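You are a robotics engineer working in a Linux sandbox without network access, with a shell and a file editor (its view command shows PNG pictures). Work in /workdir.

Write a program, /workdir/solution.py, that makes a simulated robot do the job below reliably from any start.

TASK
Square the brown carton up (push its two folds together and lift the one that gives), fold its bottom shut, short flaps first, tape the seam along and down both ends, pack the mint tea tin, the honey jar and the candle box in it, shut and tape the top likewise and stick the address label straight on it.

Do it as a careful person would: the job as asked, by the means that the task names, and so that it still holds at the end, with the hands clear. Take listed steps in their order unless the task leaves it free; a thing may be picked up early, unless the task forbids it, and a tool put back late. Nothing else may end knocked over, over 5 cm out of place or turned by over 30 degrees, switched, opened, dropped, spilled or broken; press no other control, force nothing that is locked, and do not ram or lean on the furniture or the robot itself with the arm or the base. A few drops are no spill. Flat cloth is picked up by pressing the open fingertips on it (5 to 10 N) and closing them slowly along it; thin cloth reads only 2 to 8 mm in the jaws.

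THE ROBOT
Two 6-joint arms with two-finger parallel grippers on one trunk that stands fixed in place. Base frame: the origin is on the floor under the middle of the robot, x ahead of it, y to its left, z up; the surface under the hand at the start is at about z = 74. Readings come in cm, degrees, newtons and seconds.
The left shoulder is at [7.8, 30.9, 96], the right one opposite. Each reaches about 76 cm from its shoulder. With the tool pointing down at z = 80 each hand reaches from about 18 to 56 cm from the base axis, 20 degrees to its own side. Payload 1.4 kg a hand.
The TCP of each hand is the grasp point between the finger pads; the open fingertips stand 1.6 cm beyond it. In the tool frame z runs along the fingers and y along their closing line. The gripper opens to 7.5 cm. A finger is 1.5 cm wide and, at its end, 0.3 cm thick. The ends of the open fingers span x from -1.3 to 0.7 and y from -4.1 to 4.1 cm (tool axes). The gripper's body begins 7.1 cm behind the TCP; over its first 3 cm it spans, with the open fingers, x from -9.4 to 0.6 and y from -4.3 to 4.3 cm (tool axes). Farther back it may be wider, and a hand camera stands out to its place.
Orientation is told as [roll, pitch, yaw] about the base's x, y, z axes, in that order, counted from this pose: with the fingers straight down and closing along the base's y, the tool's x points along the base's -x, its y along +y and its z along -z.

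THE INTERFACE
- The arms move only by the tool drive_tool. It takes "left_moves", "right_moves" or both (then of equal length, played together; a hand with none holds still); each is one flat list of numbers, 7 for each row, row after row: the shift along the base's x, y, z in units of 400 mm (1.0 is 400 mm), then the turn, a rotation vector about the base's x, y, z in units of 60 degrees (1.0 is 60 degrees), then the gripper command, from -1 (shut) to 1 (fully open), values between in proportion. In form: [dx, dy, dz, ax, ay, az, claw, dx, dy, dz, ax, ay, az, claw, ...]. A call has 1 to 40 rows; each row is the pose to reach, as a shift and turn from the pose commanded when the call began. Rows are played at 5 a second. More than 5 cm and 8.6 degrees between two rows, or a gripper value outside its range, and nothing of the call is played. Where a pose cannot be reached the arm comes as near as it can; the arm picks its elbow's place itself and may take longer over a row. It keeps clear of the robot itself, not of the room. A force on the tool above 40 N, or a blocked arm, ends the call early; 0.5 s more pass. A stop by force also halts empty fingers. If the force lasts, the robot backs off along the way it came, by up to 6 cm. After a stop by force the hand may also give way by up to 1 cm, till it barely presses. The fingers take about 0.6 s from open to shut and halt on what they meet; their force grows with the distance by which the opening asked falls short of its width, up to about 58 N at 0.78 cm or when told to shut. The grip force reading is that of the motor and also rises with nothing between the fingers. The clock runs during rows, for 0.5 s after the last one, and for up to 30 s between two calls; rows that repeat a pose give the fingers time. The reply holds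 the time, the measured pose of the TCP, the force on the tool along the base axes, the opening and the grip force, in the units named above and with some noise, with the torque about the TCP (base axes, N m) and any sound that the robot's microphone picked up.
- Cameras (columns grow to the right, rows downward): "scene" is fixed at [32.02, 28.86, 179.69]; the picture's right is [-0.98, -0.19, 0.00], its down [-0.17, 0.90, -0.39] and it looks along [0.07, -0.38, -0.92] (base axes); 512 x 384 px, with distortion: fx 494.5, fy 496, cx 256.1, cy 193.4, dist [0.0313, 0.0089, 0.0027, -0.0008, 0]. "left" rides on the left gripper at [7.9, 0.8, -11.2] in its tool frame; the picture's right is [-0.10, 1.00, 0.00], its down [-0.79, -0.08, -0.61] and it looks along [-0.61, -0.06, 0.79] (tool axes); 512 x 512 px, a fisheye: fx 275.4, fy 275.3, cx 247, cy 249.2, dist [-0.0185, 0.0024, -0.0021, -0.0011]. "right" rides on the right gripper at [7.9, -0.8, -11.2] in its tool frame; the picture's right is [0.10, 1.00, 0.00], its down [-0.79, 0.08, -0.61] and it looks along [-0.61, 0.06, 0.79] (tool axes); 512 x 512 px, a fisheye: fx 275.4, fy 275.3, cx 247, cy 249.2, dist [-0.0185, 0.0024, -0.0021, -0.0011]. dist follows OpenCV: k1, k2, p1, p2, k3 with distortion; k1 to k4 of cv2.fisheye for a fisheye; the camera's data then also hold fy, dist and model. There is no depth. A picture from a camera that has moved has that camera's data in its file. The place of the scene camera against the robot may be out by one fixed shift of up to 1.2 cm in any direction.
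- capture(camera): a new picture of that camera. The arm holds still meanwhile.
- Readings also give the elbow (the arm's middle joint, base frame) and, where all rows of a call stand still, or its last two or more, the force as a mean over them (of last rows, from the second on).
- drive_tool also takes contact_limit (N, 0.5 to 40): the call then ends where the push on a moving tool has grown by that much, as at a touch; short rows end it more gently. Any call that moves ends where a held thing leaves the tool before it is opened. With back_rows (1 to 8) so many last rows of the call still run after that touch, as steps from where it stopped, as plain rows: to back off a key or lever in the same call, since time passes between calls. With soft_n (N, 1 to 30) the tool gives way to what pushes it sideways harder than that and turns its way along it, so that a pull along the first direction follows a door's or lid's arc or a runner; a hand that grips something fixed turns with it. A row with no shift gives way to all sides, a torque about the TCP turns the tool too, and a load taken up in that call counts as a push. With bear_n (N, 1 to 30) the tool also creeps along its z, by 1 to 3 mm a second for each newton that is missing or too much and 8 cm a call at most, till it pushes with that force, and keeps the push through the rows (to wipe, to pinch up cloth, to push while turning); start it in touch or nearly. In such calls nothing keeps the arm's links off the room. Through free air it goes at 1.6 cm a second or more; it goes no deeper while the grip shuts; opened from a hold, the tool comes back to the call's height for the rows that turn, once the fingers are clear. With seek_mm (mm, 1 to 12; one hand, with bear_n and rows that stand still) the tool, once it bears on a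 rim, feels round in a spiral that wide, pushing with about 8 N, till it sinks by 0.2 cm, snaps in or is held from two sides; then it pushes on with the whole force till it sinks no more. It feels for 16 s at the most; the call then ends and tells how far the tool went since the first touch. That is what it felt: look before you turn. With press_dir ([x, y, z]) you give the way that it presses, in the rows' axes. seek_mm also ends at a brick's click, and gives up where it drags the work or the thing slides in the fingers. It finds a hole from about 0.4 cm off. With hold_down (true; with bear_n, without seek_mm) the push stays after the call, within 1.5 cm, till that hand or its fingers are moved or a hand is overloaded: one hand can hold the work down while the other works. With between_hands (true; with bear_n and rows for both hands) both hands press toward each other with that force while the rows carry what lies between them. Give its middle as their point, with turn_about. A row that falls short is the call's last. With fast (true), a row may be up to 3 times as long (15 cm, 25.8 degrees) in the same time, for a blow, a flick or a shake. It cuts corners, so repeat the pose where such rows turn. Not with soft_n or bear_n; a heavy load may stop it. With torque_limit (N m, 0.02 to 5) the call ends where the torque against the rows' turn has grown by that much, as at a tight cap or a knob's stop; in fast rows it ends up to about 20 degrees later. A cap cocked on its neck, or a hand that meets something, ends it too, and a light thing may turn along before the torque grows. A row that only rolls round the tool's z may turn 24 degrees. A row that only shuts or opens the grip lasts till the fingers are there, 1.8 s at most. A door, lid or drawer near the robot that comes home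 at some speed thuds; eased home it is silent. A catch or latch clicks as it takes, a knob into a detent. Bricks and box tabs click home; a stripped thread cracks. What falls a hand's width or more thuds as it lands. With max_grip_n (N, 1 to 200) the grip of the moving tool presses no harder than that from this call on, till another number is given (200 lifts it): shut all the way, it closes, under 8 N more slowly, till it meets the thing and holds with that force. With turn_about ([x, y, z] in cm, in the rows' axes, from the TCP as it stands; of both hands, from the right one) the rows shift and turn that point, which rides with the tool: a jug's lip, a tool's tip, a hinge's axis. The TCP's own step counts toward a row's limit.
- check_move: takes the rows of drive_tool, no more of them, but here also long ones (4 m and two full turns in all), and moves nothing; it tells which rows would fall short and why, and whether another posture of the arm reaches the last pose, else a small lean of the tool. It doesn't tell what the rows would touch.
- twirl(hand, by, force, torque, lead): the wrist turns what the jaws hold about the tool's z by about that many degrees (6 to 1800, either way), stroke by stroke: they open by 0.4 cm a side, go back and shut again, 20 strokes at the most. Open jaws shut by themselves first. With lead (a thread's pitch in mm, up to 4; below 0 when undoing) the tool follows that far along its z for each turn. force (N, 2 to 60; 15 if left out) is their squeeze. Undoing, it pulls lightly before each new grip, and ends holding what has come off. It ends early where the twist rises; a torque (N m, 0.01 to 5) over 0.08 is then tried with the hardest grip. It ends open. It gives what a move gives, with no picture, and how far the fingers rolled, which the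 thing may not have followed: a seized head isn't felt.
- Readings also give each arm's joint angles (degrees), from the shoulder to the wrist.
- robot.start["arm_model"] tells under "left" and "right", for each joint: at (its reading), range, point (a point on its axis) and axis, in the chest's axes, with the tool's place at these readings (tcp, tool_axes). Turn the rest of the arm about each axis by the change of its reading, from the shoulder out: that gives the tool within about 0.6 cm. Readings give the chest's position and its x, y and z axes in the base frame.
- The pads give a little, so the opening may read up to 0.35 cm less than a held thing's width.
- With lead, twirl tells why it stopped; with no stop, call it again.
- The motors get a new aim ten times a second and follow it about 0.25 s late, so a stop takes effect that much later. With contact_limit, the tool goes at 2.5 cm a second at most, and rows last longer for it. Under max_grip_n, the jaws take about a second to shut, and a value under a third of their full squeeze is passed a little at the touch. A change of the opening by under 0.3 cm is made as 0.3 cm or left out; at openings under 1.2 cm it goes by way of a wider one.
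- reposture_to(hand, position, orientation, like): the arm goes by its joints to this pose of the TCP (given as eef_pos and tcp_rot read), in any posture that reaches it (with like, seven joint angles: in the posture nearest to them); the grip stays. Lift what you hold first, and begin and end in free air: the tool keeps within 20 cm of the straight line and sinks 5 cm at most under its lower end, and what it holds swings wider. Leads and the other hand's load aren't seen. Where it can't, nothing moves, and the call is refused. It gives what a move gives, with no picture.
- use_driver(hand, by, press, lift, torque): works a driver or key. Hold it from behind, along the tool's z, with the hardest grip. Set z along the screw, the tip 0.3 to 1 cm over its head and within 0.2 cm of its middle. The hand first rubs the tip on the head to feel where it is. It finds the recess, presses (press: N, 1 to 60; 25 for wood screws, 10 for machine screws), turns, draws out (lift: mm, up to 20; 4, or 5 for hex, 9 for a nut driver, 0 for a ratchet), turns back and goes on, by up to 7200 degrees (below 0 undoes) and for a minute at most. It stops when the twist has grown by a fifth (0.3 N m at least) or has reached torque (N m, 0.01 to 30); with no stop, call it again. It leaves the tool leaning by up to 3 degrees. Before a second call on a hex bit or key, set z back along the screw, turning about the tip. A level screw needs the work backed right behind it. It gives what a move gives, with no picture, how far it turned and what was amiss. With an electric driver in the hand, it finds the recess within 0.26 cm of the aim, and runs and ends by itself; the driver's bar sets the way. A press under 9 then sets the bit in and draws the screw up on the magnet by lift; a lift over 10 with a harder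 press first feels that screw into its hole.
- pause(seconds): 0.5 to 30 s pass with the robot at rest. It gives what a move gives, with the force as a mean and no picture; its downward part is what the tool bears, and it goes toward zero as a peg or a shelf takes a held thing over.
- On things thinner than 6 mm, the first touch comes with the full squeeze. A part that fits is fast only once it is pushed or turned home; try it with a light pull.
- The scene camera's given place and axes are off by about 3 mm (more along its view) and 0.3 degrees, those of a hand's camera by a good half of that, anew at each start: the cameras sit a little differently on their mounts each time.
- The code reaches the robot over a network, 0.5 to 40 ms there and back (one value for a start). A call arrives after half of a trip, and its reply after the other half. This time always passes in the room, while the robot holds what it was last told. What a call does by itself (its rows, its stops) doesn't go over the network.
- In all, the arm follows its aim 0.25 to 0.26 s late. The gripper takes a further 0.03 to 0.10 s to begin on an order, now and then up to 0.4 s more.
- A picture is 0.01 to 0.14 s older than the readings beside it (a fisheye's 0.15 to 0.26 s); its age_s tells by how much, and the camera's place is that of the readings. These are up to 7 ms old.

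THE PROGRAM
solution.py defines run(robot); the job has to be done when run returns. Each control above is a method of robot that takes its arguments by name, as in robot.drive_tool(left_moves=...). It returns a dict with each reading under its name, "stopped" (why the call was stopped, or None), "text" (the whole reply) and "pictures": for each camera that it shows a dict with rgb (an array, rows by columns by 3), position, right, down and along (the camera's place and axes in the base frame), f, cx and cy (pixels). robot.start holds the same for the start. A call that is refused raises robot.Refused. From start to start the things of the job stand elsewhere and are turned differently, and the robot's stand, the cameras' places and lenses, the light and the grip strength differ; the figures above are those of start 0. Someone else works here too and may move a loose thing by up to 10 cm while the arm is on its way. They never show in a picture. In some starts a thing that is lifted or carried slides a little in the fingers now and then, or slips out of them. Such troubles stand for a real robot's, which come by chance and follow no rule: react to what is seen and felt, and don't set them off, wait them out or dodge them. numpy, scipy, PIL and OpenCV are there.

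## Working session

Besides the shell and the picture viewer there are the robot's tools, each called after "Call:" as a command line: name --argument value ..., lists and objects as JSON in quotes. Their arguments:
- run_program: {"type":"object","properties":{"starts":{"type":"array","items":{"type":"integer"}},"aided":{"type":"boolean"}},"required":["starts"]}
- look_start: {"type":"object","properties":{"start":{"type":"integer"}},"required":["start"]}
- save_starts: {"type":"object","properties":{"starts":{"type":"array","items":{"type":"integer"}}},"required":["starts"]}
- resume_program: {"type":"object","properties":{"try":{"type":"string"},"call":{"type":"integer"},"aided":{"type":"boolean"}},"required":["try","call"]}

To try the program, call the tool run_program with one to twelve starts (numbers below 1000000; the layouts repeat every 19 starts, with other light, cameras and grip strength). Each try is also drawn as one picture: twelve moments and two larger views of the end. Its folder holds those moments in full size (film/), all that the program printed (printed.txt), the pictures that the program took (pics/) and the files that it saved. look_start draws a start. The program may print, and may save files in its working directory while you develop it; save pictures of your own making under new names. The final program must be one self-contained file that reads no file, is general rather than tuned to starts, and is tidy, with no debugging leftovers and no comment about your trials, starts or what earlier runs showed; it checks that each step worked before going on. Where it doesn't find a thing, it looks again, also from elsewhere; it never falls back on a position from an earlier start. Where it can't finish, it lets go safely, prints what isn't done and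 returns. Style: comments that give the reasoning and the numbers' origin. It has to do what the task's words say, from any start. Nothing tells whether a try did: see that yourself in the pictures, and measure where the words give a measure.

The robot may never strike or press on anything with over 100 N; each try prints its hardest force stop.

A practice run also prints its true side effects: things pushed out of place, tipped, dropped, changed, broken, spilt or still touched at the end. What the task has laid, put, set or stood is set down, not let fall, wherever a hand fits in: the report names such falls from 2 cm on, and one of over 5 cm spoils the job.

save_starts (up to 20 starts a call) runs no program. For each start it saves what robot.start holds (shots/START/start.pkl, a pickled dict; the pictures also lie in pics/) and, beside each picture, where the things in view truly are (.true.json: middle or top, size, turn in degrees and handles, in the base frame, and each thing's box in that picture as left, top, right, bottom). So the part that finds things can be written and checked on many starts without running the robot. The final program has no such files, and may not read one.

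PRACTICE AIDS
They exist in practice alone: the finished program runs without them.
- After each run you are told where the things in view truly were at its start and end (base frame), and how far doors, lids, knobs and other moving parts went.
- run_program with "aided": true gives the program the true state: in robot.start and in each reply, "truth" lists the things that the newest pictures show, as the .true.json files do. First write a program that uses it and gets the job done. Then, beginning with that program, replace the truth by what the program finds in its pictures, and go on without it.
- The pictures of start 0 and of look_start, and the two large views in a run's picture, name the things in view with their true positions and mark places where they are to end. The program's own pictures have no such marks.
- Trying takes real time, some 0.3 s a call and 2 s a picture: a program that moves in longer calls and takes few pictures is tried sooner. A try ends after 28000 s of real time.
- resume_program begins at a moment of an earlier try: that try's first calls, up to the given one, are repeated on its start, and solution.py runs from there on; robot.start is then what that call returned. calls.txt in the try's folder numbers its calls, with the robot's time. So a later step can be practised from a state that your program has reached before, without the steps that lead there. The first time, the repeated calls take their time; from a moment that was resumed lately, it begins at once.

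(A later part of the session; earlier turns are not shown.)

```bash
cd /workdir && cat p/h_gun.py p/i_square.py
```

```text
# ---------------------------------------------------------------- carrying things

def pick_up(bench, arm, name, grip, gaps, squeeze, filling, load):
    """Lifts a thing. grip(thing): the tool's pose in its frame. gaps: of the open jaws and with the thing between them.

    filling: balls that fill it. load: its weight and its centre of mass. Both are in its frame.
    """
    rig, plan = bench.rig, []

    def hover(thing):
        plan[:] = g, G = grip(thing)
        return {arm: (thing.at(*g) + 7.5 * Z, thing.R @ G)}

    thing = bench.approach(name, hover, gap=gaps[0])
    g, G = plan
    rig.move(arm, (thing.at(*g) + 3 * Z, thing.R @ G), step=1.5)
    rig.settle(arm)
    rig.shift(arm, -3 * Z, step=0.8, hold=1)
    rig.jaws(arm, 0, max_grip_n=squeeze)
    if abs(arm.gap - gaps[1]) > 0.4:
        raise Trouble(f'the fingers missed the {name}')
    arm.cargo = bench.things.pop(name), g, G
    arm.held, arm.load = np.c_[(filling[:, :3] - g) @ G, filling[:, 3]], (load[0], (load[1] - g) @ G)
    rig.shift(arm, 6 * Z, step=1.5)


def set_down(bench, arm, place=None):
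    """Sets what the hand carries on the table: at this place, or where it came from."""
    rig, (thing, g, G) = bench.rig, arm.cargo
    place = place or thing
    travel(rig, arm, (place.at(*g) + 4 * Z, place.R @ G), bench.space())
    rig.settle(arm)
    rig.shift(arm, -4 * Z, step=0.8, hold=1)
    arm.let_go()
    bench.note(place)
    rig.jaws(arm, max(6, arm.gap + 1.5))
    rig.shift(arm, 8 * Z, step=2, hold=2)
    return bench.look(place, arm)


def withdraw(bench):
    """Ends whatever the hands were at: they put back what they carry, let go of the carton and go to their sides."""
    rig = bench.rig
    for arm in rig.arms:
        arm.trim = np.zeros(6)
        if arm.cargo and arm.gap < 1:
            # It has slipped out, and will be looked for under the hand.
            (thing, g, G), (p, R) = arm.cargo, arm.pose
            x, y, _ = p - R @ G.T @ g
            bench.note(replace(thing, x=x, y=y, yaw=thing.yaw + rotvec(R @ G.T @ thing.R.T)[2]))
            arm.let_go()
        elif not arm.cargo and arm.grip == 0 and arm.gap > 0.15:
            rig.jaws(arm, max(3.5, arm.gap + 1.5))
    for arm in rig.arms * 2:
        with suppress(Stopped):       # if one arm is in the other's way, that one gets free at its second turn
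            back_off(rig, arm, bench.space(), 4)
    for arm in sorted(rig.arms, key=lambda arm: bool(arm.cargo)):
        if arm.cargo:
            set_down(bench, arm)
        park(rig, arm, bench.space().plus(boxes_of(bench.doubts)))


# ---------------------------------------------------------------- the tape gun

# In the gun's frame: where its handle is gripped, its roller, and its centre of mass (from the torque that it causes).
HANDLE, ROLLER, GUN_MASS, GUN_WEIGHT = vec(-5.5, -1.7, 2.5), vec(14, -4.9, 2.9), vec(3, 0.3, 2.6), 4.2
HANDLE_WIDTH = 2.17
GUN_BALLS = np.vstack([balls(ring(3.65, 1.05, 2.9, 2.8, 8)[:, 0], 2.7), balls(grid([-14, -11, -8], [-1.65], [2.9]), 1.6),
                       balls(grid([10], [-2], [1.6, 4.2]), 1.5), balls(grid([14], [-4.9], [1.4, 4.4]), 1.2)])
# Only with the hand's camera toward the roller does the wrist have the range for a whole seam. As the gun lies at first,
# the wrist cannot turn that far, so it is first laid aside at another angle with the plain grip.
PLAIN_GRIP, WORK_GRIP = ry(-18) @ DOWN, ry(-18) @ rz(180) @ DOWN


def take_gun(bench, grip):
    pick_up(bench, bench.right, GUN.name, lambda _: (HANDLE, grip), (6, HANDLE_WIDTH), 200, GUN_BALLS, (GUN_WEIGHT, GUN_MASS))


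def lay_gun_aside(bench, flat):
    """Lays the gun out of the way of the flat carton's next place, and so that it can be taken up for work."""
    arm, gun = bench.right, bench.things[GUN.name]
    room = np.vstack([GUN_BALLS + (0, 0, 0, 2), GUN_BALLS * (1, 1, 0, 0)])

    def awkward(places):
        guns = replace(gun, x=places[:, 0], y=places[:, 1], yaw=places[:, 2])
        margins = [arm.solve(guns.at(*HANDLE) + up * Z, guns.R @ grip)[1] for grip in (PLAIN_GRIP, WORK_GRIP) for up in (0, 8)]
        near = box_distance(guns.placed(GUN_BALLS[:, :3]), flat.boxes()[:4]) - GUN_BALLS[:, 3]
        return 3 * strain(np.min(margins, 0)) + 2 * np.maximum(8 - near.min(1), 0) ** 2

    place = bench.best_place(gun, (gun.x, min(gun.y, -58), gun.yaw + 15), (5, 5, 20), room, awkward)
    take_gun(bench, PLAIN_GRIP)
    set_down(bench, arm, place)
# ---------------------------------------------------------------- squaring the carton up

def flat_place(bench):
    """Where the flat carton leaves room for a leaning hand at each fold, and far enough out to be taken by a flap."""
    flat = bench.carton
    outline = rectangle(0, 0, 0, LENGTH + WIDTH, HEIGHT + 2 * FLAP, 4)[:, 0]
    hands = grid([-26.5, -23, 21], [-6, -2, 2, 6], [5])
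    wish = (np.clip(flat.x, 39, 43), np.clip(flat.y, -26, -20), np.clip(flat.yaw, -90, -78))
    gun = bench.things.pop(GUN.name)
    place = bench.best_place(flat, wish, (2, 4, 6), np.vstack([balls(outline, 1.5), balls(hands, 3.5)]))
    bench.note(gun)
    return place


def fold_points(carton, skew):
    """Fingertip points: at the lower left crease, and beside the upper right one when the walls stand at this angle.

    The flat carton gives at 15 to 25 N if the right finger bears on the upper board of its fold. On the lower one it locks.
    """
    R = rz(carton.yaw)
    crease = vec(carton.x, carton.y, TABLE) + R @ X * (LENGTH - WIDTH * cos(carton.skew)) / 2
    height = WIDTH * sin(skew) - np.interp(skew, (FLAT, 30), (0.4, 1.7))
    return crease + R @ vec(-LENGTH - 0.25, 0, 0.1), crease + R @ vec(0.45 + WIDTH * cos(skew), 0, height)


def open_carton(bench):
    """Slides the carton into the open between the fingers, pushes its folds together and lifts the right one."""
    enough = 45 - 3 * bench.failures
    if bench.carton.skew > enough or not bench.carton.lying:
        return
    rig, left, right = bench.rig, bench.left, bench.right
    place, force = flat_place(bench), min(25 + 2 * bench.failures, 29)
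    # The stages, at keys 0 to 2: as it lies, at its new place, and open as far as the left finger lets it.
    start = bench.carton.skew if bench.carton.skew > 10 else FLAT
    skews = (start, start, 102)

    def state(key):
        share, now = min(key, 1), bench.carton
        return replace(now, **{name: getattr(now, name) * (1 - share) + getattr(place, name) * share for name in ('x', 'y', 'yaw')})

    def rotations(*leans):
        """The fingers' flat side toward the fold, with a lean from leans[key]."""
        def choose(key):
            along, out, flip = grid(range(-30, 31, 5), leans[key], (0, 180)).T
            return rz(state(key).yaw) @ rx(along) @ ry(out) @ rz(90 + flip) @ DOWN
        return choose

    # The left finger leans out of the rising wall's way. The right one stands upright: its wedge then meets the upper board.
    choices = {left: rotations((-4, -10, -16, -22, -28), (-30,), (-39,)), right: rotations((-4, 1), (1,), (6,))}
    paths = {arm: lambda key, i=i: fold_points(state(key), np.interp(key, range(3), skews))[i] for i, arm in ((1, right), (0, left))}
    things = Space(BODY + boxes_of(bench.others('carton')), [TABLE_TOP])
    poses, level = {}, {left: 0, right: 0}

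    def pose(arm, key, out=0.0, up=0.0, squeeze=0.0):
        p, R = poses[arm](key)
        inward = rz(state(key).yaw) @ X * arm.side
        # The left finger is kept on the table, or it rides up over the thin fold.
        return p - inward * out + Z * (up + level[arm]), R, inward * squeeze + (inward * 2 - Z * 4) * (arm is left and up == 0)

    def hover(_):
        poses.update(plan_tips(rig, paths, range(3), lambda arm, key: things, choices, stiff=6))
        return {arm: pose(arm, 0, out=1, up=6)[:2] for arm in paths}

    def go(keys, squeezes, **options):
        rig.follow({arm: [pose(arm, key, squeeze=push) for key, push in np.broadcast(keys, squeezes)] for arm in paths}, **options)

    def swing(*angles):
        """The squeeze that holds the carton open falls as it opens, as in a toggle. Returns how much closer the fingers have come than planned."""
        angles = np.concatenate([np.linspace(a, b, 2 + int(abs(b - a) / 3)) for a, b in zip(angles, angles[1:])])
        keys = np.interp(angles, skews[1:], (1, 2))
        go(keys, np.interp(angles, (FLAT, 10, 14, 22, 30, 45, 60, 72), (14, force, force - 2, 17, 11, 6, 3.5, 2)) if start == FLAT else 3)
        return slack()

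    def slack():
        print('  slack', '%.1f' % ((left.lag - right.lag) @ rz(place.yaw) @ X))  # DEV
        return (left.lag - right.lag) @ rz(place.yaw) @ X

    bench.approach('carton', hover, gap=0)
    rig.follow({arm: [pose(arm, 0, out=1, up=1.5), pose(arm, 0, out=1, up=0.2), pose(arm, 0, out=1)] for arm in paths})
    if start == FLAT:
        # The fold is only 0.8 cm thick, so the right finger feels for the table. After a failure it stays lower.
        rig.move(right, (*pose(right, 0, out=1, up=-0.5)[:2], -3 * Z), hold=3)
        level[right] = np.clip(right.lag[2], -0.7, 0.7) - 0.3 * (bench.failures % 2)
        print('  level %.1f' % right.lag[2])  # DEV
    for keys in ((0, 0, 0), np.linspace(0, 1, 9)):
        go(keys, 5 if start == FLAT else 2, step=0.6)
        if slack() > 3:
            raise Trouble("a finger slipped off the carton's fold")
    opened = replace(bench.note(place), skew=50).slid(WIDTH / 2 * (cos(50) - cos(start)))
    bench.doubts = [opened]
    if start == FLAT:
        go(1, (8, 11, 14))
    # Where the carton has only tilted up, flat as it was, the fingers stay too far apart.
    if swing(*np.arange(start, 14, 1.5), max(start, 45)) < -1.2:
        go(np.linspace(1.4, 1, 12), 6)
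        rig.follow({arm: [pose(arm, 1, out=2, up=1)] for arm in paths})
        raise Trouble('the carton does not open')
    swing(45, skews[2])
    rig.robot.pause(seconds=8)
    # The right finger may have slid over the upper fold, so it stays high until it is past it.
    high, last = np.interp((62, 44), skews[1:], (1, 2))
    go(np.linspace(2, high, 9), 0)
    rig.follow({left: [pose(left, last), pose(left, last, out=1.5, up=1.5)], right: [pose(right, high, out=5, up=0.5), pose(right, last, out=1.5)]})
    park(rig, left, bench.space('carton').plus(opened.boxes()))
    # Right before the shoulder its flap is hard to reach, so it is pushed into the room that the left hand has left.
    room = [box_distance(opened.slid(-far).edges()[0], things.things).min() for far in range(25)]
    far = next(far for far in range(25) if opened.slid(-far).y > -21 or room[far] < min(3.5, room[0] - 0.5) or far == 24)
    bench.doubts = [opened.slid(-far)]
    rig.move(right, pose(right, last, out=-far), pose(right, last, out=3 - far))
    if bench.settle_doubt(skew=14).skew < enough:
        raise Trouble('the carton does not stay open')


def pinch(carton, name, x, bend=0, back=0):
    """A pose with a flap between the jaws, or that far back from there, the hand bent against the flap by this angle.

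    x: offset along the hinge, the hand's turn in the flap's plane, a half turn about the fingers, and the grip's depth.
    """
    hinge, out, _ = carton.flap(name, getattr(carton, name))
    _, up, fold = carton.flap(name, getattr(carton, name) + bend)
    along = np.cross(fold, up)
    R = np.stack([along, fold, up], -1) @ ry(x[..., 1]) @ rz(180 * (x[..., 2] > 0)) @ DOWN
    return hinge + along * x[..., :1] + out * (FLAP - x[..., 3:4]) + unit(out + 2 * up) * back, R


def take_flaps(rig, poses):
    """Shuts the jaws of each arm on a flap. poses(back): {arm: pose}."""
    rig.follow({arm: [poses(6)[arm], pose] for arm, pose in poses(0).items()})
    if max(norm(arm.lag) for arm in poses(0)) > 1.8:
        raise Trouble("a finger met the edge of the carton's flap")
    for arm in poses(0):
        arm.grip = 0
    rig.follow({arm: [pose] for arm, pose in poses(0).items()}, hold=6, max_grip_n=30)
    if min(arm.gap for arm in poses(0)) < 0.15:
        raise Trouble("the fingers missed the carton's flap")


def shear(bench, held):
    """Each hand takes a long flap of the standing carton, and they move past each other till the walls meet at this angle.

    The flaps are bent outward meanwhile, which breaks their creases and clears the way for the short ones.
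    """
    rig, plans, names = bench.rig, {}, {bench.left: 'far', bench.right: 'near'}

    def spread(skew, angle=-20):
        return replace(bench.carton, skew=skew, near=angle, far=angle)

    def pose(arm, carton, x, back):
        """x[4]: how far the hand leans outward at least, which keeps the two apart while the carton is still narrow."""
        return pinch(carton, names[arm], x, np.minimum(-x[..., 4] - getattr(carton, names[arm]), 0), back)

    def poses(carton, back=0):
        return {arm: pose(arm, carton, x, back) for arm, x in plans.items()}

    def hover(carton):
        plans.clear()
        after = spread(90)
        for arm in rig.arms * 2:
            def cost(x):
                total, other = norm(x[:, [0, 1, 4]] / (3, 20, 8)) ** 2 + 3 * (3.5 - x[:, 3]), rig.other(arm)
                for now, back in ((carton, 0), (carton, 6), (spread(held, -55), 0), (after, 6)):
                    space = bench.space('carton').plus(work=now.boxes()[4:6])
                    if other in plans:
                        space = space.beside(other, other.solve(*pose(other, now, plans[other], back))[0], 4.5)
                    total = posture_cost(arm, *pose(arm, now, x, back), 4.5, space, total, 1.5, 200)
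                return total

            plans[arm], least = search(cost, (-7, -55, -1, 2.2, 0), (7, 55, 1, 3.5, 20), 800, 3)
            cost(plans[arm][None]); print('  hand shear', arm.name, plans[arm], '%.0f' % least)  # DEV
        return poses(carton, 6)

    def go(cartons, back=0, **options):
        rig.follow({arm: [poses(carton, back)[arm] for carton in cartons] for arm in plans}, **options)

    carton = bench.approach('carton', hover, gap=4.5, skew=4)
    take_flaps(rig, lambda back: poses(carton, back))
    go([spread(carton.skew)])
    go([spread(skew) for skew in np.linspace(carton.skew, held, 2 + int(abs(held - carton.skew) / 5))], hold=6, steer=rig.arms)
    # A new crease takes twice the force until it breaks at about 35 degrees; a pushing finger would slip then.
    go([spread(held, -55)], hold=3)
    go([spread(held, -5)])
    rig.robot.pause(seconds=6)
    for arm in rig.arms:
        arm.trim = np.zeros(6)
    after = spread(90)
    go([spread(skew) for skew in np.linspace(held, 90, 10)])
    for arm in rig.arms:
        arm.grip = 3.5
    go([after], hold=3)
    go([after], 6, step=1.5)
    return bench.look(after, *rig.arms, aim=True, skew=14)


def set_square(bench):
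    """Card springs back by a third, so the creases have to be held at about 140 degrees to stay square."""
    held = 142
    for _ in range(4):
        if abs(bench.carton.skew - 90) < 4:
            return
        before = bench.carton.skew
        skew = shear(bench, held if before < 90 else 65).skew
        held = min(held + (90 - skew) / 0.62, 155)
    raise Trouble('the carton does not stay square')


# ---------------------------------------------------------------- turning it over

def best_hand(bench, cost, low, high, what):
    """The arm and the parameters with the least cost(arm, rows of parameters)."""
    plans = {arm: search(lambda x: cost(arm, x), low, high, 700, 4) for arm in bench.rig.arms}
    arm = min(plans, key=lambda arm: plans[arm][1])
    cost(arm, plans[arm][0][None]); print('  hand', what, arm.name, plans[arm][0], '(%.0f) %.0f' % (plans[bench.rig.other(arm)][1], plans[arm][1]))  # DEV
    if plans[arm][1] > 150:
        raise Trouble(f'neither hand can {what}')
    return arm, plans[arm][0]


def stand_up(bench, place):
    """Takes the carton by its far long flap, the upper one as it lies, and stands it at this place with that end up."""
    rig, plan, now = bench.rig, [], bench.carton
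    if not now.lying and norm((now.x - place.x, now.y - place.y)) < 3.5 and abs(now.yaw - place.yaw) < 7:
        return

    def state(carton, share):
        fields = {name: getattr(carton, name) * (1 - share) + getattr(place, name) * share for name in ('x', 'y', 'yaw', 'lying')}
        return replace(carton, **fields)

    def pose(carton, x, share, bent=1, back=0):
        """x[4] and x[5]: the flap's bend as the carton lies and as it stands, which spares the wrist its extremes."""
        carton = state(carton, share)
        bend = x[..., 5] * (1 - carton.lying) - x[..., 4] * carton.lying - carton.far
        return pinch(replace(carton, far=carton.far + bend * bent), 'far', x, bend * (1 - bent), back)

    def hover(carton):
        def cost(arm, x):
            space = bench.space('carton').beside(rig.other(arm))
            # Held beside its centre of mass, the carton would turn in the jaws.
            total = norm((x[:, [0, 1, 4, 5]] - (WIDTH / 2 * cos(carton.skew), 0, 0, 0)) / (2, 25, 14, 6)) ** 2 + 2 * (3.5 - x[:, 3])
            for share, up, back in (0, 0, 0), (0, 0, 6), (1, 0, 0), (1, 0, 6), (0.25, 4, 0), (0.5, 4, 0), (0.75, 4, 0), (1, 4, 0):
                p, R = pose(carton, x, share, share > 0, back)
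                total = posture_cost(arm, p + up * Z, R, 4, space.plus(work=() if up else state(carton, share).boxes()[:7]), total, 1.5)
            return total

        plan[:] = arm, x = best_hand(bench, cost, (-6, -50, -1, 2.4, 5, 0), (7, 50, 1, 3.5, 48, 15), 'stand the carton up')
        return {arm: pose(carton, x, 0, 0, 6)}

    for arm in rig.arms:
        park(rig, arm, bench.space())
    carton = bench.approach('carton', hover, gap=6)
    arm, x = plan
    take_flaps(rig, lambda back: {arm: pose(carton, x, 0, 0, back)})
    bench.doubts = [state(carton, 1)]
    carry = [pose(carton, x, share) for share in np.linspace(0, 1, 10)]
    rig.move(arm, *[(p + Z * min(4, 2 + i), R) for i, (p, R) in enumerate(carry)], step=1.5)
    rig.settle(arm)
    rig.move(arm, carry[-1], step=0.6, hold=2)
    rig.jaws(arm, 3)
    rig.move(arm, pose(carton, x, 1, 1, 6), step=1.5)
    if bench.settle_doubt(skew=8).lying:
        raise Trouble('the carton does not stand')


def tip_over(bench):
    """Tips the carton off its open flaps and onto its far wall, by pressing on its taped bottom near that edge.

    At about 30 degrees the flaps slip back on the table, so it lies down almost in place.
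    """
    rig, plan = bench.rig, []
    if bench.carton.under:
        return

    def press(carton, x, angle):
        """x: offset along the edge, the hand's lean along the edge and across it, and a half turn.

        The fingers' flat side faces the way it falls, and guides it down.
        """
        lever = rx(-angle) @ vec(0, -1.3, HEIGHT + FLAP + 0.1)
        point = carton.at(0, WIDTH / 2 + 0.2, -HEIGHT / 2 - FLAP) + (lever + x[..., :1] * X) @ carton.R.T
        R = carton.R @ rx(x[..., 2] * angle / 35) @ ry(x[..., 1]) @ rz(180 * (x[..., 3] > 0)) @ DOWN
        return *tip_at(point, R), carton.R @ unit(lever) * (angle / 12 - 5)

    def hover(carton):
        def cost(arm, x):
            space = bench.space('carton').beside(rig.other(arm))
            total = norm(x[:, :3] / (2, 30, 5)) ** 2
            for angle, up in ((0, 0), (0, 3), (18, 0), (35, 0), (35, 5)):
                pose = raised(press(carton, x, angle), up)
                total = posture_cost(arm, *pose, 0, space.plus(work=() if angle else carton.boxes()), total, 1.5, keep=100)
            return total

        plan[:] = arm, x = best_hand(bench, cost, (-5, -45, -10, -1), (5, 45, 25, 1), 'tip the carton over')
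        return {arm: raised(press(carton, x, 0), 3)}

    for arm in rig.arms:
        park(rig, arm, bench.space())
    carton = bench.approach('carton', hover, gap=0)
    arm, x = plan
    rig.move(arm, raised(press(carton, x, 0), 2))
    rig.settle(arm)
    # Once it lies, the open end counts as the upper one.
    bench.doubts = [Carton(*carton.at(0, 8, 0)[:2], carton.yaw, under=90, lying=1)]
    rig.move(arm, press(carton, x, 0)[:2], *[press(carton, x, angle) for angle in range(36)], hold=10)
    rig.move(arm, raised(press(carton, x, 35), 5), step=0.6)
    if not bench.settle_doubt(skew=6).lying:
        raise Trouble('the carton does not tip over')
```

```bash
cd /workdir && cat p/j_flaps.py p/k_tape.py p/n_run.py p/z_dev.py
```

```text
# ---------------------------------------------------------------- the flaps

def rest_angle(held):
    """Where a flap comes to rest after it has been held at this angle for some seconds, as measured."""
    return 0.62 * held - 3.5 * np.sign(held)


def push_flaps(bench, jobs, push, radius=6.3, avoid=None):
    """Pushes flaps round their hinges with the fingertips. jobs: {arm: (flap, angle, offset along its hinge)}.

    avoid: {arm: more boxes to keep clear of at the end}. The fingers stay there; returns their ways back.
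    """
    rig, carton = bench.rig, bench.carton
    way = {arm: np.sign(to - getattr(carton, name)) for arm, (name, to, _) in jobs.items()}

    def angle(arm, share):
        name, to, _ = jobs[arm]
        return np.interp(share, (0, 1), (getattr(carton, name) - 18 * way[arm], to))

    def moved(arm, share):
        return max(0, (angle(arm, share) - getattr(carton, jobs[arm][0])) * way[arm])

    def state(share):
        return replace(carton, **{name: getattr(carton, name) + moved(arm, share) * way[arm] for arm, (name, _, _) in jobs.items()})

    def point(arm, share):
        name, _, offset = jobs[arm]
        hinge, out, fold = carton.flap(name, angle(arm, share))
        return hinge + out * radius - fold * 0.4 * way[arm] + unit(carton.wall(name)[1]) * offset

    def force(arm, share):
        return carton.flap(jobs[arm][0], angle(arm, share))[2] * way[arm] * push * min(1, moved(arm, share) / 15)

    def space_at(arm, share):
        return bench.space('carton').plus(work=state(share).boxes() + (avoid or {}).get(arm, []) * (share == 1))

    span = max(abs(angle(arm, 1) - angle(arm, 0)) for arm in jobs)
    keys = np.linspace(0, 1, 2 + int(span / 40)).tolist()
    poses = plan_tips(rig, {arm: lambda share, arm=arm: point(arm, share) for arm in jobs}, keys, space_at)
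    for arm in jobs:
        travel(rig, arm, backed(poses[arm](0), 2.5), bench.space(), gap=0)
        rig.settle(arm)
    # A finger that falls behind slides toward the hinge and shoves the carton away, so they go in short steps.
    shares = np.linspace(0, 1, int(span / 2.2))
    rig.follow({arm: [(*poses[arm](share), force(arm, share)) for share in shares] for arm in jobs}, steer=list(jobs))
    bench.note(state(1))
    ways_back = {}
    for arm, (name, to, _) in jobs.items():
        free = np.interp(rest_angle(to) * way[arm] - 15, (angle(arm, 0) * way[arm], to * way[arm]), (0, 1))
        ways_back[arm] = [poses[arm](share) for share in np.linspace(1, free, 8)]
    return ways_back


def let_flaps_go(bench, ways_back, names):
    """Waits until the creases have set, and takes the fingers back as the flaps spring after them."""
    bench.rig.robot.pause(seconds=8)
    for arm in ways_back:
        arm.trim = np.zeros(6)
    bench.rig.follow(ways_back)
    bench.note(replace(bench.carton, **{name: rest_angle(getattr(bench.carton, name)) for name in names}))
    for arm in ways_back:
        back_off(bench.rig, arm, bench.space(), 3)


def inspect(bench, names, *arms):
    """Looks at the carton and measures the angles of these flaps."""
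    carton = bench.look(bench.carton, *arms, aim=True, skew=3)
    angles = {name: flap_angle(bench.views, carton, name, -75, 125) for name in names}
    print('  FLAPS', *[f'{k} {a:.0f} ({s:.2f})' for k, (a, s) in angles.items()], '| true', flaps_text())  # DEV
    return bench.note(replace(carton, **{name: angle for name, (angle, score) in angles.items() if score > 0.25}))


def bend_pair(bench, names, angle, push):
    """Both hands push opposite flaps at once, so that the light carton stays where it is."""
    arms, carton = (bench.left, bench.right) if names == SHORT else (bench.right, bench.left), bench.carton
    if names == LONG and angle > 0 and abs(carton.near - carton.far) > 20:
        # Their forces would not balance. So the one that is ahead is shut first, and the carton is held down by it.
        jobs = [(bench.right, ('near', angle, 3)), (bench.left, ('far', angle, -3))][::1 if carton.near > carton.far else -1]
        back = push_flaps(bench, dict(jobs[:1]), push)
        bench.rig.move(jobs[0][0], (*jobs[0][0].goal, -12 * Z))
        back.update(push_flaps(bench, dict(jobs[1:]), push))
    else:
        back = push_flaps(bench, {arm: (name, angle, 0) for arm, name in zip(arms, names)}, push)
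    let_flaps_go(bench, back, names)


def bend_until(bench, names, angle, push, done):
    """Bends a pair of flaps unless done(angles) says that they stand right, and makes sure of it."""
    for _ in range(3):
        if done(vec(*[getattr(bench.carton, name) for name in names])).all():
            return
        bend_pair(bench, names, angle, push)
        inspect(bench, names, *bench.rig.arms)
    raise Trouble(f'the {" and ".join(names)} flaps do not stay as they are bent')


def fold_bottom(bench):
    """The short flaps are bent far into the carton, so that they stay level and the long ones can pass over them."""
    if min(bench.carton.left, bench.carton.right) < 87:
        bend_until(bench, LONG, -35, 4, lambda angles: angles < -3)
        bend_until(bench, SHORT, 156, 3.5, lambda angles: angles >= 87)
    bend_until(bench, LONG, 89, 5, lambda angles: angles > 35)


def spread_flaps(bench):
    """Bends the flaps outward, to make room for the hand."""
    bend_until(bench, LONG, -60, 5, lambda angles: angles < -18)
    bend_until(bench, SHORT, -60, 3, lambda angles: angles < -18)


def fold_top(bench):
    """The goods keep the left flap from being bent far enough to stay, so it is held until a long flap covers it."""
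    rig, left, right = bench.rig, bench.left, bench.right
    covering = [replace(bench.carton, near=angle).boxes()[6] for angle in (50, 70, 90)]
    back = push_flaps(bench, {left: ('left', 100, 3), right: ('right', 156, 2)}, 3.5, avoid={left: covering})
    rig.move(left, (*left.goal, -6 * Z))
    let_flaps_go(bench, {right: back[right]}, ['right'])
    back = push_flaps(bench, {right: ('near', 88, 3)}, 4)
    left.trim = np.zeros(6)
    rig.move(left, backed(left.goal, 5))
    bench.note(replace(bench.carton, left=90))
    back.update(push_flaps(bench, {left: ('far', 88, -3)}, 4))
    let_flaps_go(bench, back, LONG)
    inspect(bench, LONG, *rig.arms)
# ---------------------------------------------------------------- taping

# The roller's way over the carton, in its frame: u, w, the handle's angle to the direction of travel along the seam,
# and the force along u and w. The roller's radius is 1.2 cm. Tape pays out while the handle leads; leant far back
# over the tape, the gun cuts it about 2 cm behind the roller. So it has to be moving up when it first touches.
STROKE_START = vec((15, -2.8, 125, 0, 0), (12.9, -2.0, 125, 0, 0), (12.4, -1.0, 125, -3, 0), (12.4, 0.5, 124, -5.5, 0),
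                   (12.4, 4.0, 120, -5.5, 0), (12.2, 6.6, 112, 0, 0), (10.8, 7.2, 105, 0, 0), (9.5, 6.3, 100, 0, -3), (8, 6.3, 100, -0.7, -5),
                   (2, 6.3, 100, -0.7, -5))
STROKE_SEAM = vec((-4, 6.3, 85, -0.7, -5), (-9, 6.3, 68, -0.7, -5), (-10.5, 6.5, 60, -0.7, 0), (-12.5, 7.2, 48, -0.7, 0), (-14.3, 6.8, 38, -0.7, 0),
                  (-14.3, 4, 38, 0, 0))
STROKE_END = vec((-12.4, 3.6, 36, 3, 0), (-12.4, 3, 36, 5.5, -1.5), (-12.4, -2, 36, 5.5, -1.5), (-12.4, -2, 44, 4, 0), (-12.4, -2, 56, 4, 0))
STROKE_AWAY = vec((-15.5, -0.5, 56, 0, 0), (-16.5, 9, 65, 0, 0))


def gun_pose(carton, u, w, lean):
    R = carton.R @ ry(lean) @ rx(90)
    return carton.at(u, 0, w) + R @ (HANDLE - ROLLER), R @ WORK_GRIP


def work_place(bench, carton, wish, give, room):
    """A place where the carton can be folded and taped: the stroke takes nearly all the range of the right wrist."""
    gone = [good.name for good in GOODS if carton.under]
    arm, space = bench.right, Space(BODY + boxes_of(bench.others('carton', GUN.name, *gone)))
    held, arm.held = arm.held, np.c_[(GUN_BALLS[:, :3] - HANDLE) @ WORK_GRIP, GUN_BALLS[:, 3]]

    def awkward(places):
        cartons = replace(carton, x=places[:, 0], y=places[:, 1], yaw=places[:, 2])
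        total = norm((places - wish) / give) ** 2
        for u, w, lean, _, _ in (STROKE_START[0], STROKE_START[4], STROKE_SEAM[4], STROKE_END[2], STROKE_END[4], STROKE_AWAY[0]):
            total = posture_cost(arm, *gun_pose(cartons, u, w, lean), HANDLE_WIDTH, space, total, room=2.5, keep=150)
        return total - norm((places - wish) / give) ** 2

    place = bench.best_place(carton, wish, give, np.vstack([balls(rectangle(0, 0, 0, LENGTH, WIDTH, 4)[:, 0], 3), room]), awkward)
    arm.held = held
    return place


def tape_seam(bench):
    """Tapes up the right end, along the seam and down the left end, while the left hand holds flaps and carton."""
    rig, left, right = bench.rig, bench.left, bench.right
    park(rig, left, bench.space())
    take_gun(bench, WORK_GRIP)
    travel(rig, right, gun_pose(bench.carton, 16, 12, 112), bench.space())
    rig.settle(right)
    bench.view(left, bench.carton.at(4, 0, 6), bench.space(), Z - 1.3 * bench.carton.R[:, 0], 34)
    carton = bench.look(bench.carton, left)
    shut = replace(carton, near=90, far=90)
    top = HEIGHT / 2 + BOARD

    def roller():
        p, R = right.pose
        return (p + R @ ((ROLLER - HANDLE) @ WORK_GRIP) - carton.at()) @ carton.R

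    true = true_roller(bench)  # DEV
    error, aside, last = (true[1] - roller()[1] if true is not None else 0), 0, STROKE_START[0, :3]
    print('  SIGHT', fmt(roller()), true, error)  # DEV

    def roll(points):
        """Goes through these points in short calls, and steers against the drift to the side."""
        nonlocal aside, last
        for point in points:
            force = carton.R @ vec(point[3], 0, point[4])
            for u, w, lean in np.linspace(last, point[:3], 2 + int(norm(point[:2] - last[:2]) / 3.3))[1:]:
                p, R = gun_pose(carton, u, w, lean)
                rig.move(right, (p + carton.R[:, 1] * (aside - error), R, np.r_[force, np.cross(carton.at(u, 0, w) - p, force)]))
                aside = np.clip(aside - 0.6 * (roller()[1] + error), -2, 2)
                show_roller(bench, (u, w), roller(), aside)  # DEV
            last = point[:3]

    def beside_gun(points):
        space = bench.space('carton').plus(work=shut.boxes())
        for u, w, lean, _, _ in points:
            space = space.beside(right, right.solve(*gun_pose(carton, u, w, lean))[0], HANDLE_WIDTH)
        return space

    def press(pose, push):
        rig.move(left, *[(*raised(pose, up), -Z * push * (1 - up / 7)) for up in np.linspace(4, 0, 9)], hold=2)

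    # The open left hand presses both long flaps down, until enough tape lies on them.
    u, turn, lean, flip = grid((-7, -6, -5), range(-20, 21, 5), range(0, 61, 4), (0, 180)).T
    hold = best_pose(left, carton.at(0, 0, top) + u[:, None] * carton.R[:, 0], carton.R @ rz(turn) @ ry(-lean) @ rz(flip) @ DOWN, 6,
                     beside_gun(STROKE_START[[4, -1]]), (turn / 10) ** 2 + (lean / 30) ** 2, above=6.5)
    travel(rig, left, raised(hold, 6.5), bench.space(), gap=6)
    rig.settle(left)
    press(hold, 13)
    bench.note(shut)
    travel(rig, right, gun_pose(carton, *STROKE_START[0, :3]), bench.space())
    rig.settle(right)
    rig.heard = ''
    roll(STROKE_START)
    left.trim = np.zeros(6)
    rig.move(left, raised(hold, 3))
    if not carton.under:
        # The empty carton is so light that the tape would drag it along, so the left hand holds it down beside the seam.
        u, way, lean, turn = grid((-7, -4, -1), range(-90, 10, 10), range(20, 66, 7), range(0, 360, 20)).T
        brace = best_pose(left, carton.at(0, 5.3, top) + u[:, None] * carton.R[:, 0], carton.R @ rz(way) @ ry(-lean) @ rz(turn) @ DOWN, 0,
                          beside_gun([STROKE_START[-1], *STROKE_SEAM[[0, 1, 3, 4]], *STROKE_END[[2, 4]]]), (u / 6) ** 2 + (lean / 40) ** 2, above=4)
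        travel(rig, left, raised(brace, 4), bench.space(), gap=0)
        rig.settle(left)
        press(brace, 17)
    else:
        park(rig, left, bench.space())
    roll(STROKE_SEAM)
    rig.heard = ''
    roll(STROKE_END)
    roll(STROKE_AWAY)
    if not carton.under:
        left.trim = np.zeros(6)
        rig.move(left, raised(brace, 3))
        park(rig, left, bench.space())
    set_down(bench, right)
    check_tape(bench)


def check_tape(bench):
    """Looks at the carton from both ends. The tape is of a deeper orange than the card beside it."""
    carton, top = bench.carton, HEIGHT / 2 + BOARD
    cameras = [bench.view(arm, carton.at(-8 * arm.side, 0, 3), bench.space(), Z - 1.2 * arm.side * carton.R[:, 0], 30) for arm in bench.rig.arms]
    views = [View(camera, bench.rig) for camera in cameras + [bench.rig.capture('scene')]]
    carton = bench.note(locate(views, carton, 4, 12, bench.others('carton'))[0])
    end = LENGTH / 2 + BOARD / 2
    parts = {'right end': grid([end], np.arange(4, -4, -0.5)), 'seam': grid(np.arange(-10, 11), [top]), 'left end': grid([-end], np.arange(4, -4, -0.5))}
    for name, spots in parts.items():
        points = np.array([[carton.at(u, v, w) for v in (-5, -1, 1, 5)] for u, w in spots])
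        seen = np.array([view.sees(points.reshape(-1, 3), carton.boxes()).reshape(-1, 4).min(1) for view in views])
        deeper = np.array([view.read(view.tint, view.camera.project(points))[..., 2] @ (-0.5, 0.5, 0.5, -0.5) for view in views])
        print('  TAPE', name, ' '.join('%d' % v for v in 100 * (deeper * seen).sum(0) / (seen.sum(0) + 0.01)), seen.mean(1))  # DEV
# ---------------------------------------------------------------- the job

def bottom_place(bench):
    # There has to be room for the carton to be sheared both ways, and behind it for it to be tipped over.
    room = [grid([-15, 15], [-5, 5], [3, 20]), grid([-11, -4, 4, 11], [14], [0.1]), grid([-11, -4, 4, 11], [19], [13])]
    return work_place(bench, Carton(0, 0, 0), (36, -21, -58), (3, 3, 4), balls(np.vstack(room), 2))


def top_place(bench):
    # The flaps are spread over the goods' heads, but must leave the hand a way to them.
    return work_place(bench, Carton(0, 0, 0, under=90), (38, -12, -74), (3, 2, 10), balls(rectangle(0, 0, 8, LENGTH + 6, WIDTH + 6, 4)[:, 0], 3))


def square_up(bench):
    open_carton(bench)
    stand_up(bench, bottom_place(bench))
    set_square(bench)


def shut_bottom(bench):
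    if max(bench.carton.near, bench.carton.far) < 70:
        if bench.failures:
            square_up(bench)
        fold_bottom(bench)
    tape_seam(bench)


def turn_over(bench):
    tip_over(bench)
    stand_up(bench, top_place(bench))
    spread_flaps(bench)
    park(bench.rig, bench.right, bench.space())


def shut_top(bench):
    fold_top(bench)


def attempt(bench, step):
    """Runs a step. Each step starts from what it sees, so after a failure it can be run again."""
    for bench.failures in range(4):
        try:
            if bench.failures:
                withdraw(bench)
            if bench.doubts:
                bench.settle_doubt(skew=8)
            return step(bench)
        except Trouble as trouble:
            print('  !! RETRY', trouble, [f.name for f in traceback.extract_tb(trouble.__traceback__)][1:])  # DEV
            last = trouble
    raise last
# ---------------------------------------------------------------- DEV ONLY
import re, pickle, sys, time, contextlib, traceback, os
np.set_printoptions(precision=1, suppress=True, linewidth=200)
class Dev:
    n = 0; truth = {}; fresh = {}; pics = []; calls = 0; reply = {'text': ''}
def note_truth(reply):
    Dev.fresh = {t['name'].replace('brown carton ', ''): t for t in reply.get('truth', [])}; Dev.truth.update(Dev.fresh)
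def fmt(v, d=1): return ' '.join(f'{x:.{d}f}' for x in v)
def flaps_text():
    T = Dev.fresh; sh = lambda k: ''.join(w[0].upper() if w == 'back' else w[0] for w in k.split()[:2])
    out = [f"{sh(k)}={t['now']:.0f}" for k, t in sorted(T.items(), key=lambda k: k[0].split()[1:]) if 'now' in t and 'flap' in k and abs(t['now']) > 1.5 and not ('bottom' in k and abs(t['now'] - 90) < 0.5)]
    for k in ('left wall', 'right wall', 'back wall'):
        if k in T: out.append('th=%.0f' % (T[k]['now'] if k[0] != 'b' else 180 - T[k]['now'])); break
    if 'brown carton' in T: t = T['brown carton']; out.append(f"{fmt(t['centre'])} y{t['yaw']:.0f} t{t['tilt']}")
    return ' '.join(out)
class Spy:
    def __init__(s, robot): s.r = robot; s.start = robot.start; s.Refused = robot.Refused; note_truth(robot.start)
    def __getattr__(s, k):
        def call(**kw):
            r = getattr(s.r, k)(**kw); Dev.n += 1; note_truth(r); Dev.reply = r; return r
        return call
_drive, _capture = Rig.drive, Rig.capture
def drive(self, part, options):
    try: _drive(self, part, options)
    finally:
        extra = [l for l in Dev.reply['text'].split('\n') if not l.startswith(('clock', 'left_', 'right_', 'chest', 'left joints', 'right joints'))]
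        print(f'[{Dev.n}]', ' | '.join(f"{a.name[0]} {fmt(a.goal[0] + a.goal[1] @ TIP)} e {fmt(a.lag)} F {fmt(Dev.reply[a.name + '_force'], 0)}" + (f' gap {a.gap}' if abs(a.gap - a.grip) > 0.15 else '') for a in part[0]), '|', flaps_text(), *(['!!', Dev.reply['stopped'], *extra] if extra or Dev.reply['stopped'] else []))
def capture(self, name):
    c = _capture(self, name); c.truth = dict(Dev.truth); c.fresh = set(Dev.fresh); c.n = Dev.n; Dev.pics.append(c); return c
Rig.drive, Rig.capture = drive, capture
class Pickler(pickle.Pickler):
    def persistent_id(s, o):
        if isinstance(o, Spy): return 'robot'
        if isinstance(o, type) and o.__name__ in globals() and globals()[o.__name__] is o and o.__module__ == __name__: return 'class:' + o.__name__
def save(obj, path):
    with open(path, 'wb') as f: Pickler(f).dump(obj)
def load(path, robot=None):
    with open(path, 'rb') as f:
        u = pickle.Unpickler(f); u.persistent_load = lambda k: robot if k == 'robot' else globals()[k[6:]]; return u.load()
TRUE = {'mint tea tin': ('mint tea tin', 0, 90), 'honey jar': ('honey jar', 0, 1e-3), 'candle box': ('candle box', 0, 180), 'tray': ('gift tray', 0, 180), 'label': ('address label', 90, 360), 'tape gun': ('red tape gun', 0, 360)}
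def true_carton(T):
    for a, b in (('left wall', 'right wall'), ('brown carton', 'back wall')):
        if a in T and b in T and 'brown carton' in T: return (vec(*T[a]['centre']) + T[b]['centre']) / 2, T['brown carton']['yaw']
def error_of(t, T):
    if t.name == 'carton':
        c = true_carton(T)
        if c: return vec(*(t.at() - c[0]), wrap(t.yaw - c[1], 180))
    elif t.name in TRUE and TRUE[t.name][0] in T:
        k, dy, period = TRUE[t.name]; return vec(t.x - T[k]['centre'][0], t.y - T[k]['centre'][1], 0, wrap(t.yaw - T[k]['yaw'] - dy, period))
def report(bench, model, found, score, fits):
    e = error_of(found, Dev.truth); g = getattr(bench, 'gauge', 0)
    print('  LOOK', found.name, fmt((found.x, found.y, found.yaw)), ('skew %.0f' % found.skew if found.name == 'carton' else ''), 'moved', fmt((found.x - model.x, found.y - model.y, found.yaw - model.yaw)), 'score %.2f' % score, *['(%.2f)' % f[1] for f in fits[1:]], 'err', '?' if e is None else fmt(e - g))
    for c in Dev.pics[-len(bench.views):]: c.found = found
def mark(bench, name):
    views, bench.views = bench.views, []; save((bench, Dev.n, Dev.truth), f'state_{name}.pkl'); bench.views = views
    print('MARK', name, 'call', Dev.n, 'cpu %.0f' % time.process_time(), 'clock', Dev.reply.get('clock') if isinstance(Dev.reply, dict) else '')
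def dev_survey(robot):
    rig = Rig(robot); cameras = calibration_views(rig); fit_rig(rig, cameras); bench = Bench(rig)
    bench.find_all(cameras + bench.survey_pictures())
    E = {k: error_of(t, Dev.truth) for k, t in bench.things.items()}; E = {k: e for k, e in E.items() if e is not None}
    bench.gauge = np.median(list(E.values()), 0) * (1, 1, 0, 0) if E else 0
    print('gauge', bench.gauge, *[f'| {k[:3]} {fmt(e - bench.gauge)}' for k, e in E.items()])
    return bench
def run(robot):
    t = time.time()
    with open('out.txt', 'w', buffering=1) as f, contextlib.redirect_stdout(f):
        try: dev_main(Spy(robot))
        except Exception: traceback.print_exc(file=f); sys.stderr.write('EXC\n')
    for c in Dev.pics: c.rgb = c.mask = None
    save(Dev.pics, 'pics.pkl'); print('wall', round(time.time() - t), 'cpu', round(time.process_time()))
def true_roller(bench):
    T = Dev.fresh; g = T.get('red tape gun'); c = bench.carton
    pair = next(((a, b) for a, b in (('left wall', 'right wall'), ('brown carton', 'back wall')) if a in T and b in T), None)
    if g is None or 'brown carton' not in T: return None
    R = rz(c.yaw + wrap(T['brown carton']['yaw'] - c.yaw, 180))
    if pair: mid = (vec(*T[pair[0]]['centre']) + T[pair[1]]['centre']) / 2
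    else: d = vec(*T['brown carton']['centre']); s = np.sign((c.at() - d) @ R[:, 1]); mid = d + R @ vec(0.35, 7.63 * s, 0)
    G = bench.right.pose[1] @ WORK_GRIP.T; a = unit(vec(*g['centre']) - g['handles'][0]); b = G @ unit(vec(9.36, 1.75, 0))
    return (vec(*g['centre']) + turned(np.degrees(np.cross(b, a))) @ G @ vec(14, -4.9, 0) - mid) @ R
def show_roller(bench, want, at, aside):
    t = true_roller(bench); G = bench.carton.R.T @ bench.right.pose[1] @ WORK_GRIP.T
    h = ' '.join(l[7:] for l in Dev.reply['text'].split('\n') if l.startswith('heard'))
    print(f'<{Dev.n}>', fmt(want), '| is', fmt(at), 'lean %.0f' % np.degrees(np.arctan2(-G[2, 0], G[0, 0])), 'aside %.1f' % aside, '| true', '?' if t is None else fmt(t), h, re.sub('th=.*|[lr]b=[0-9]+ ', '', flaps_text()))
```

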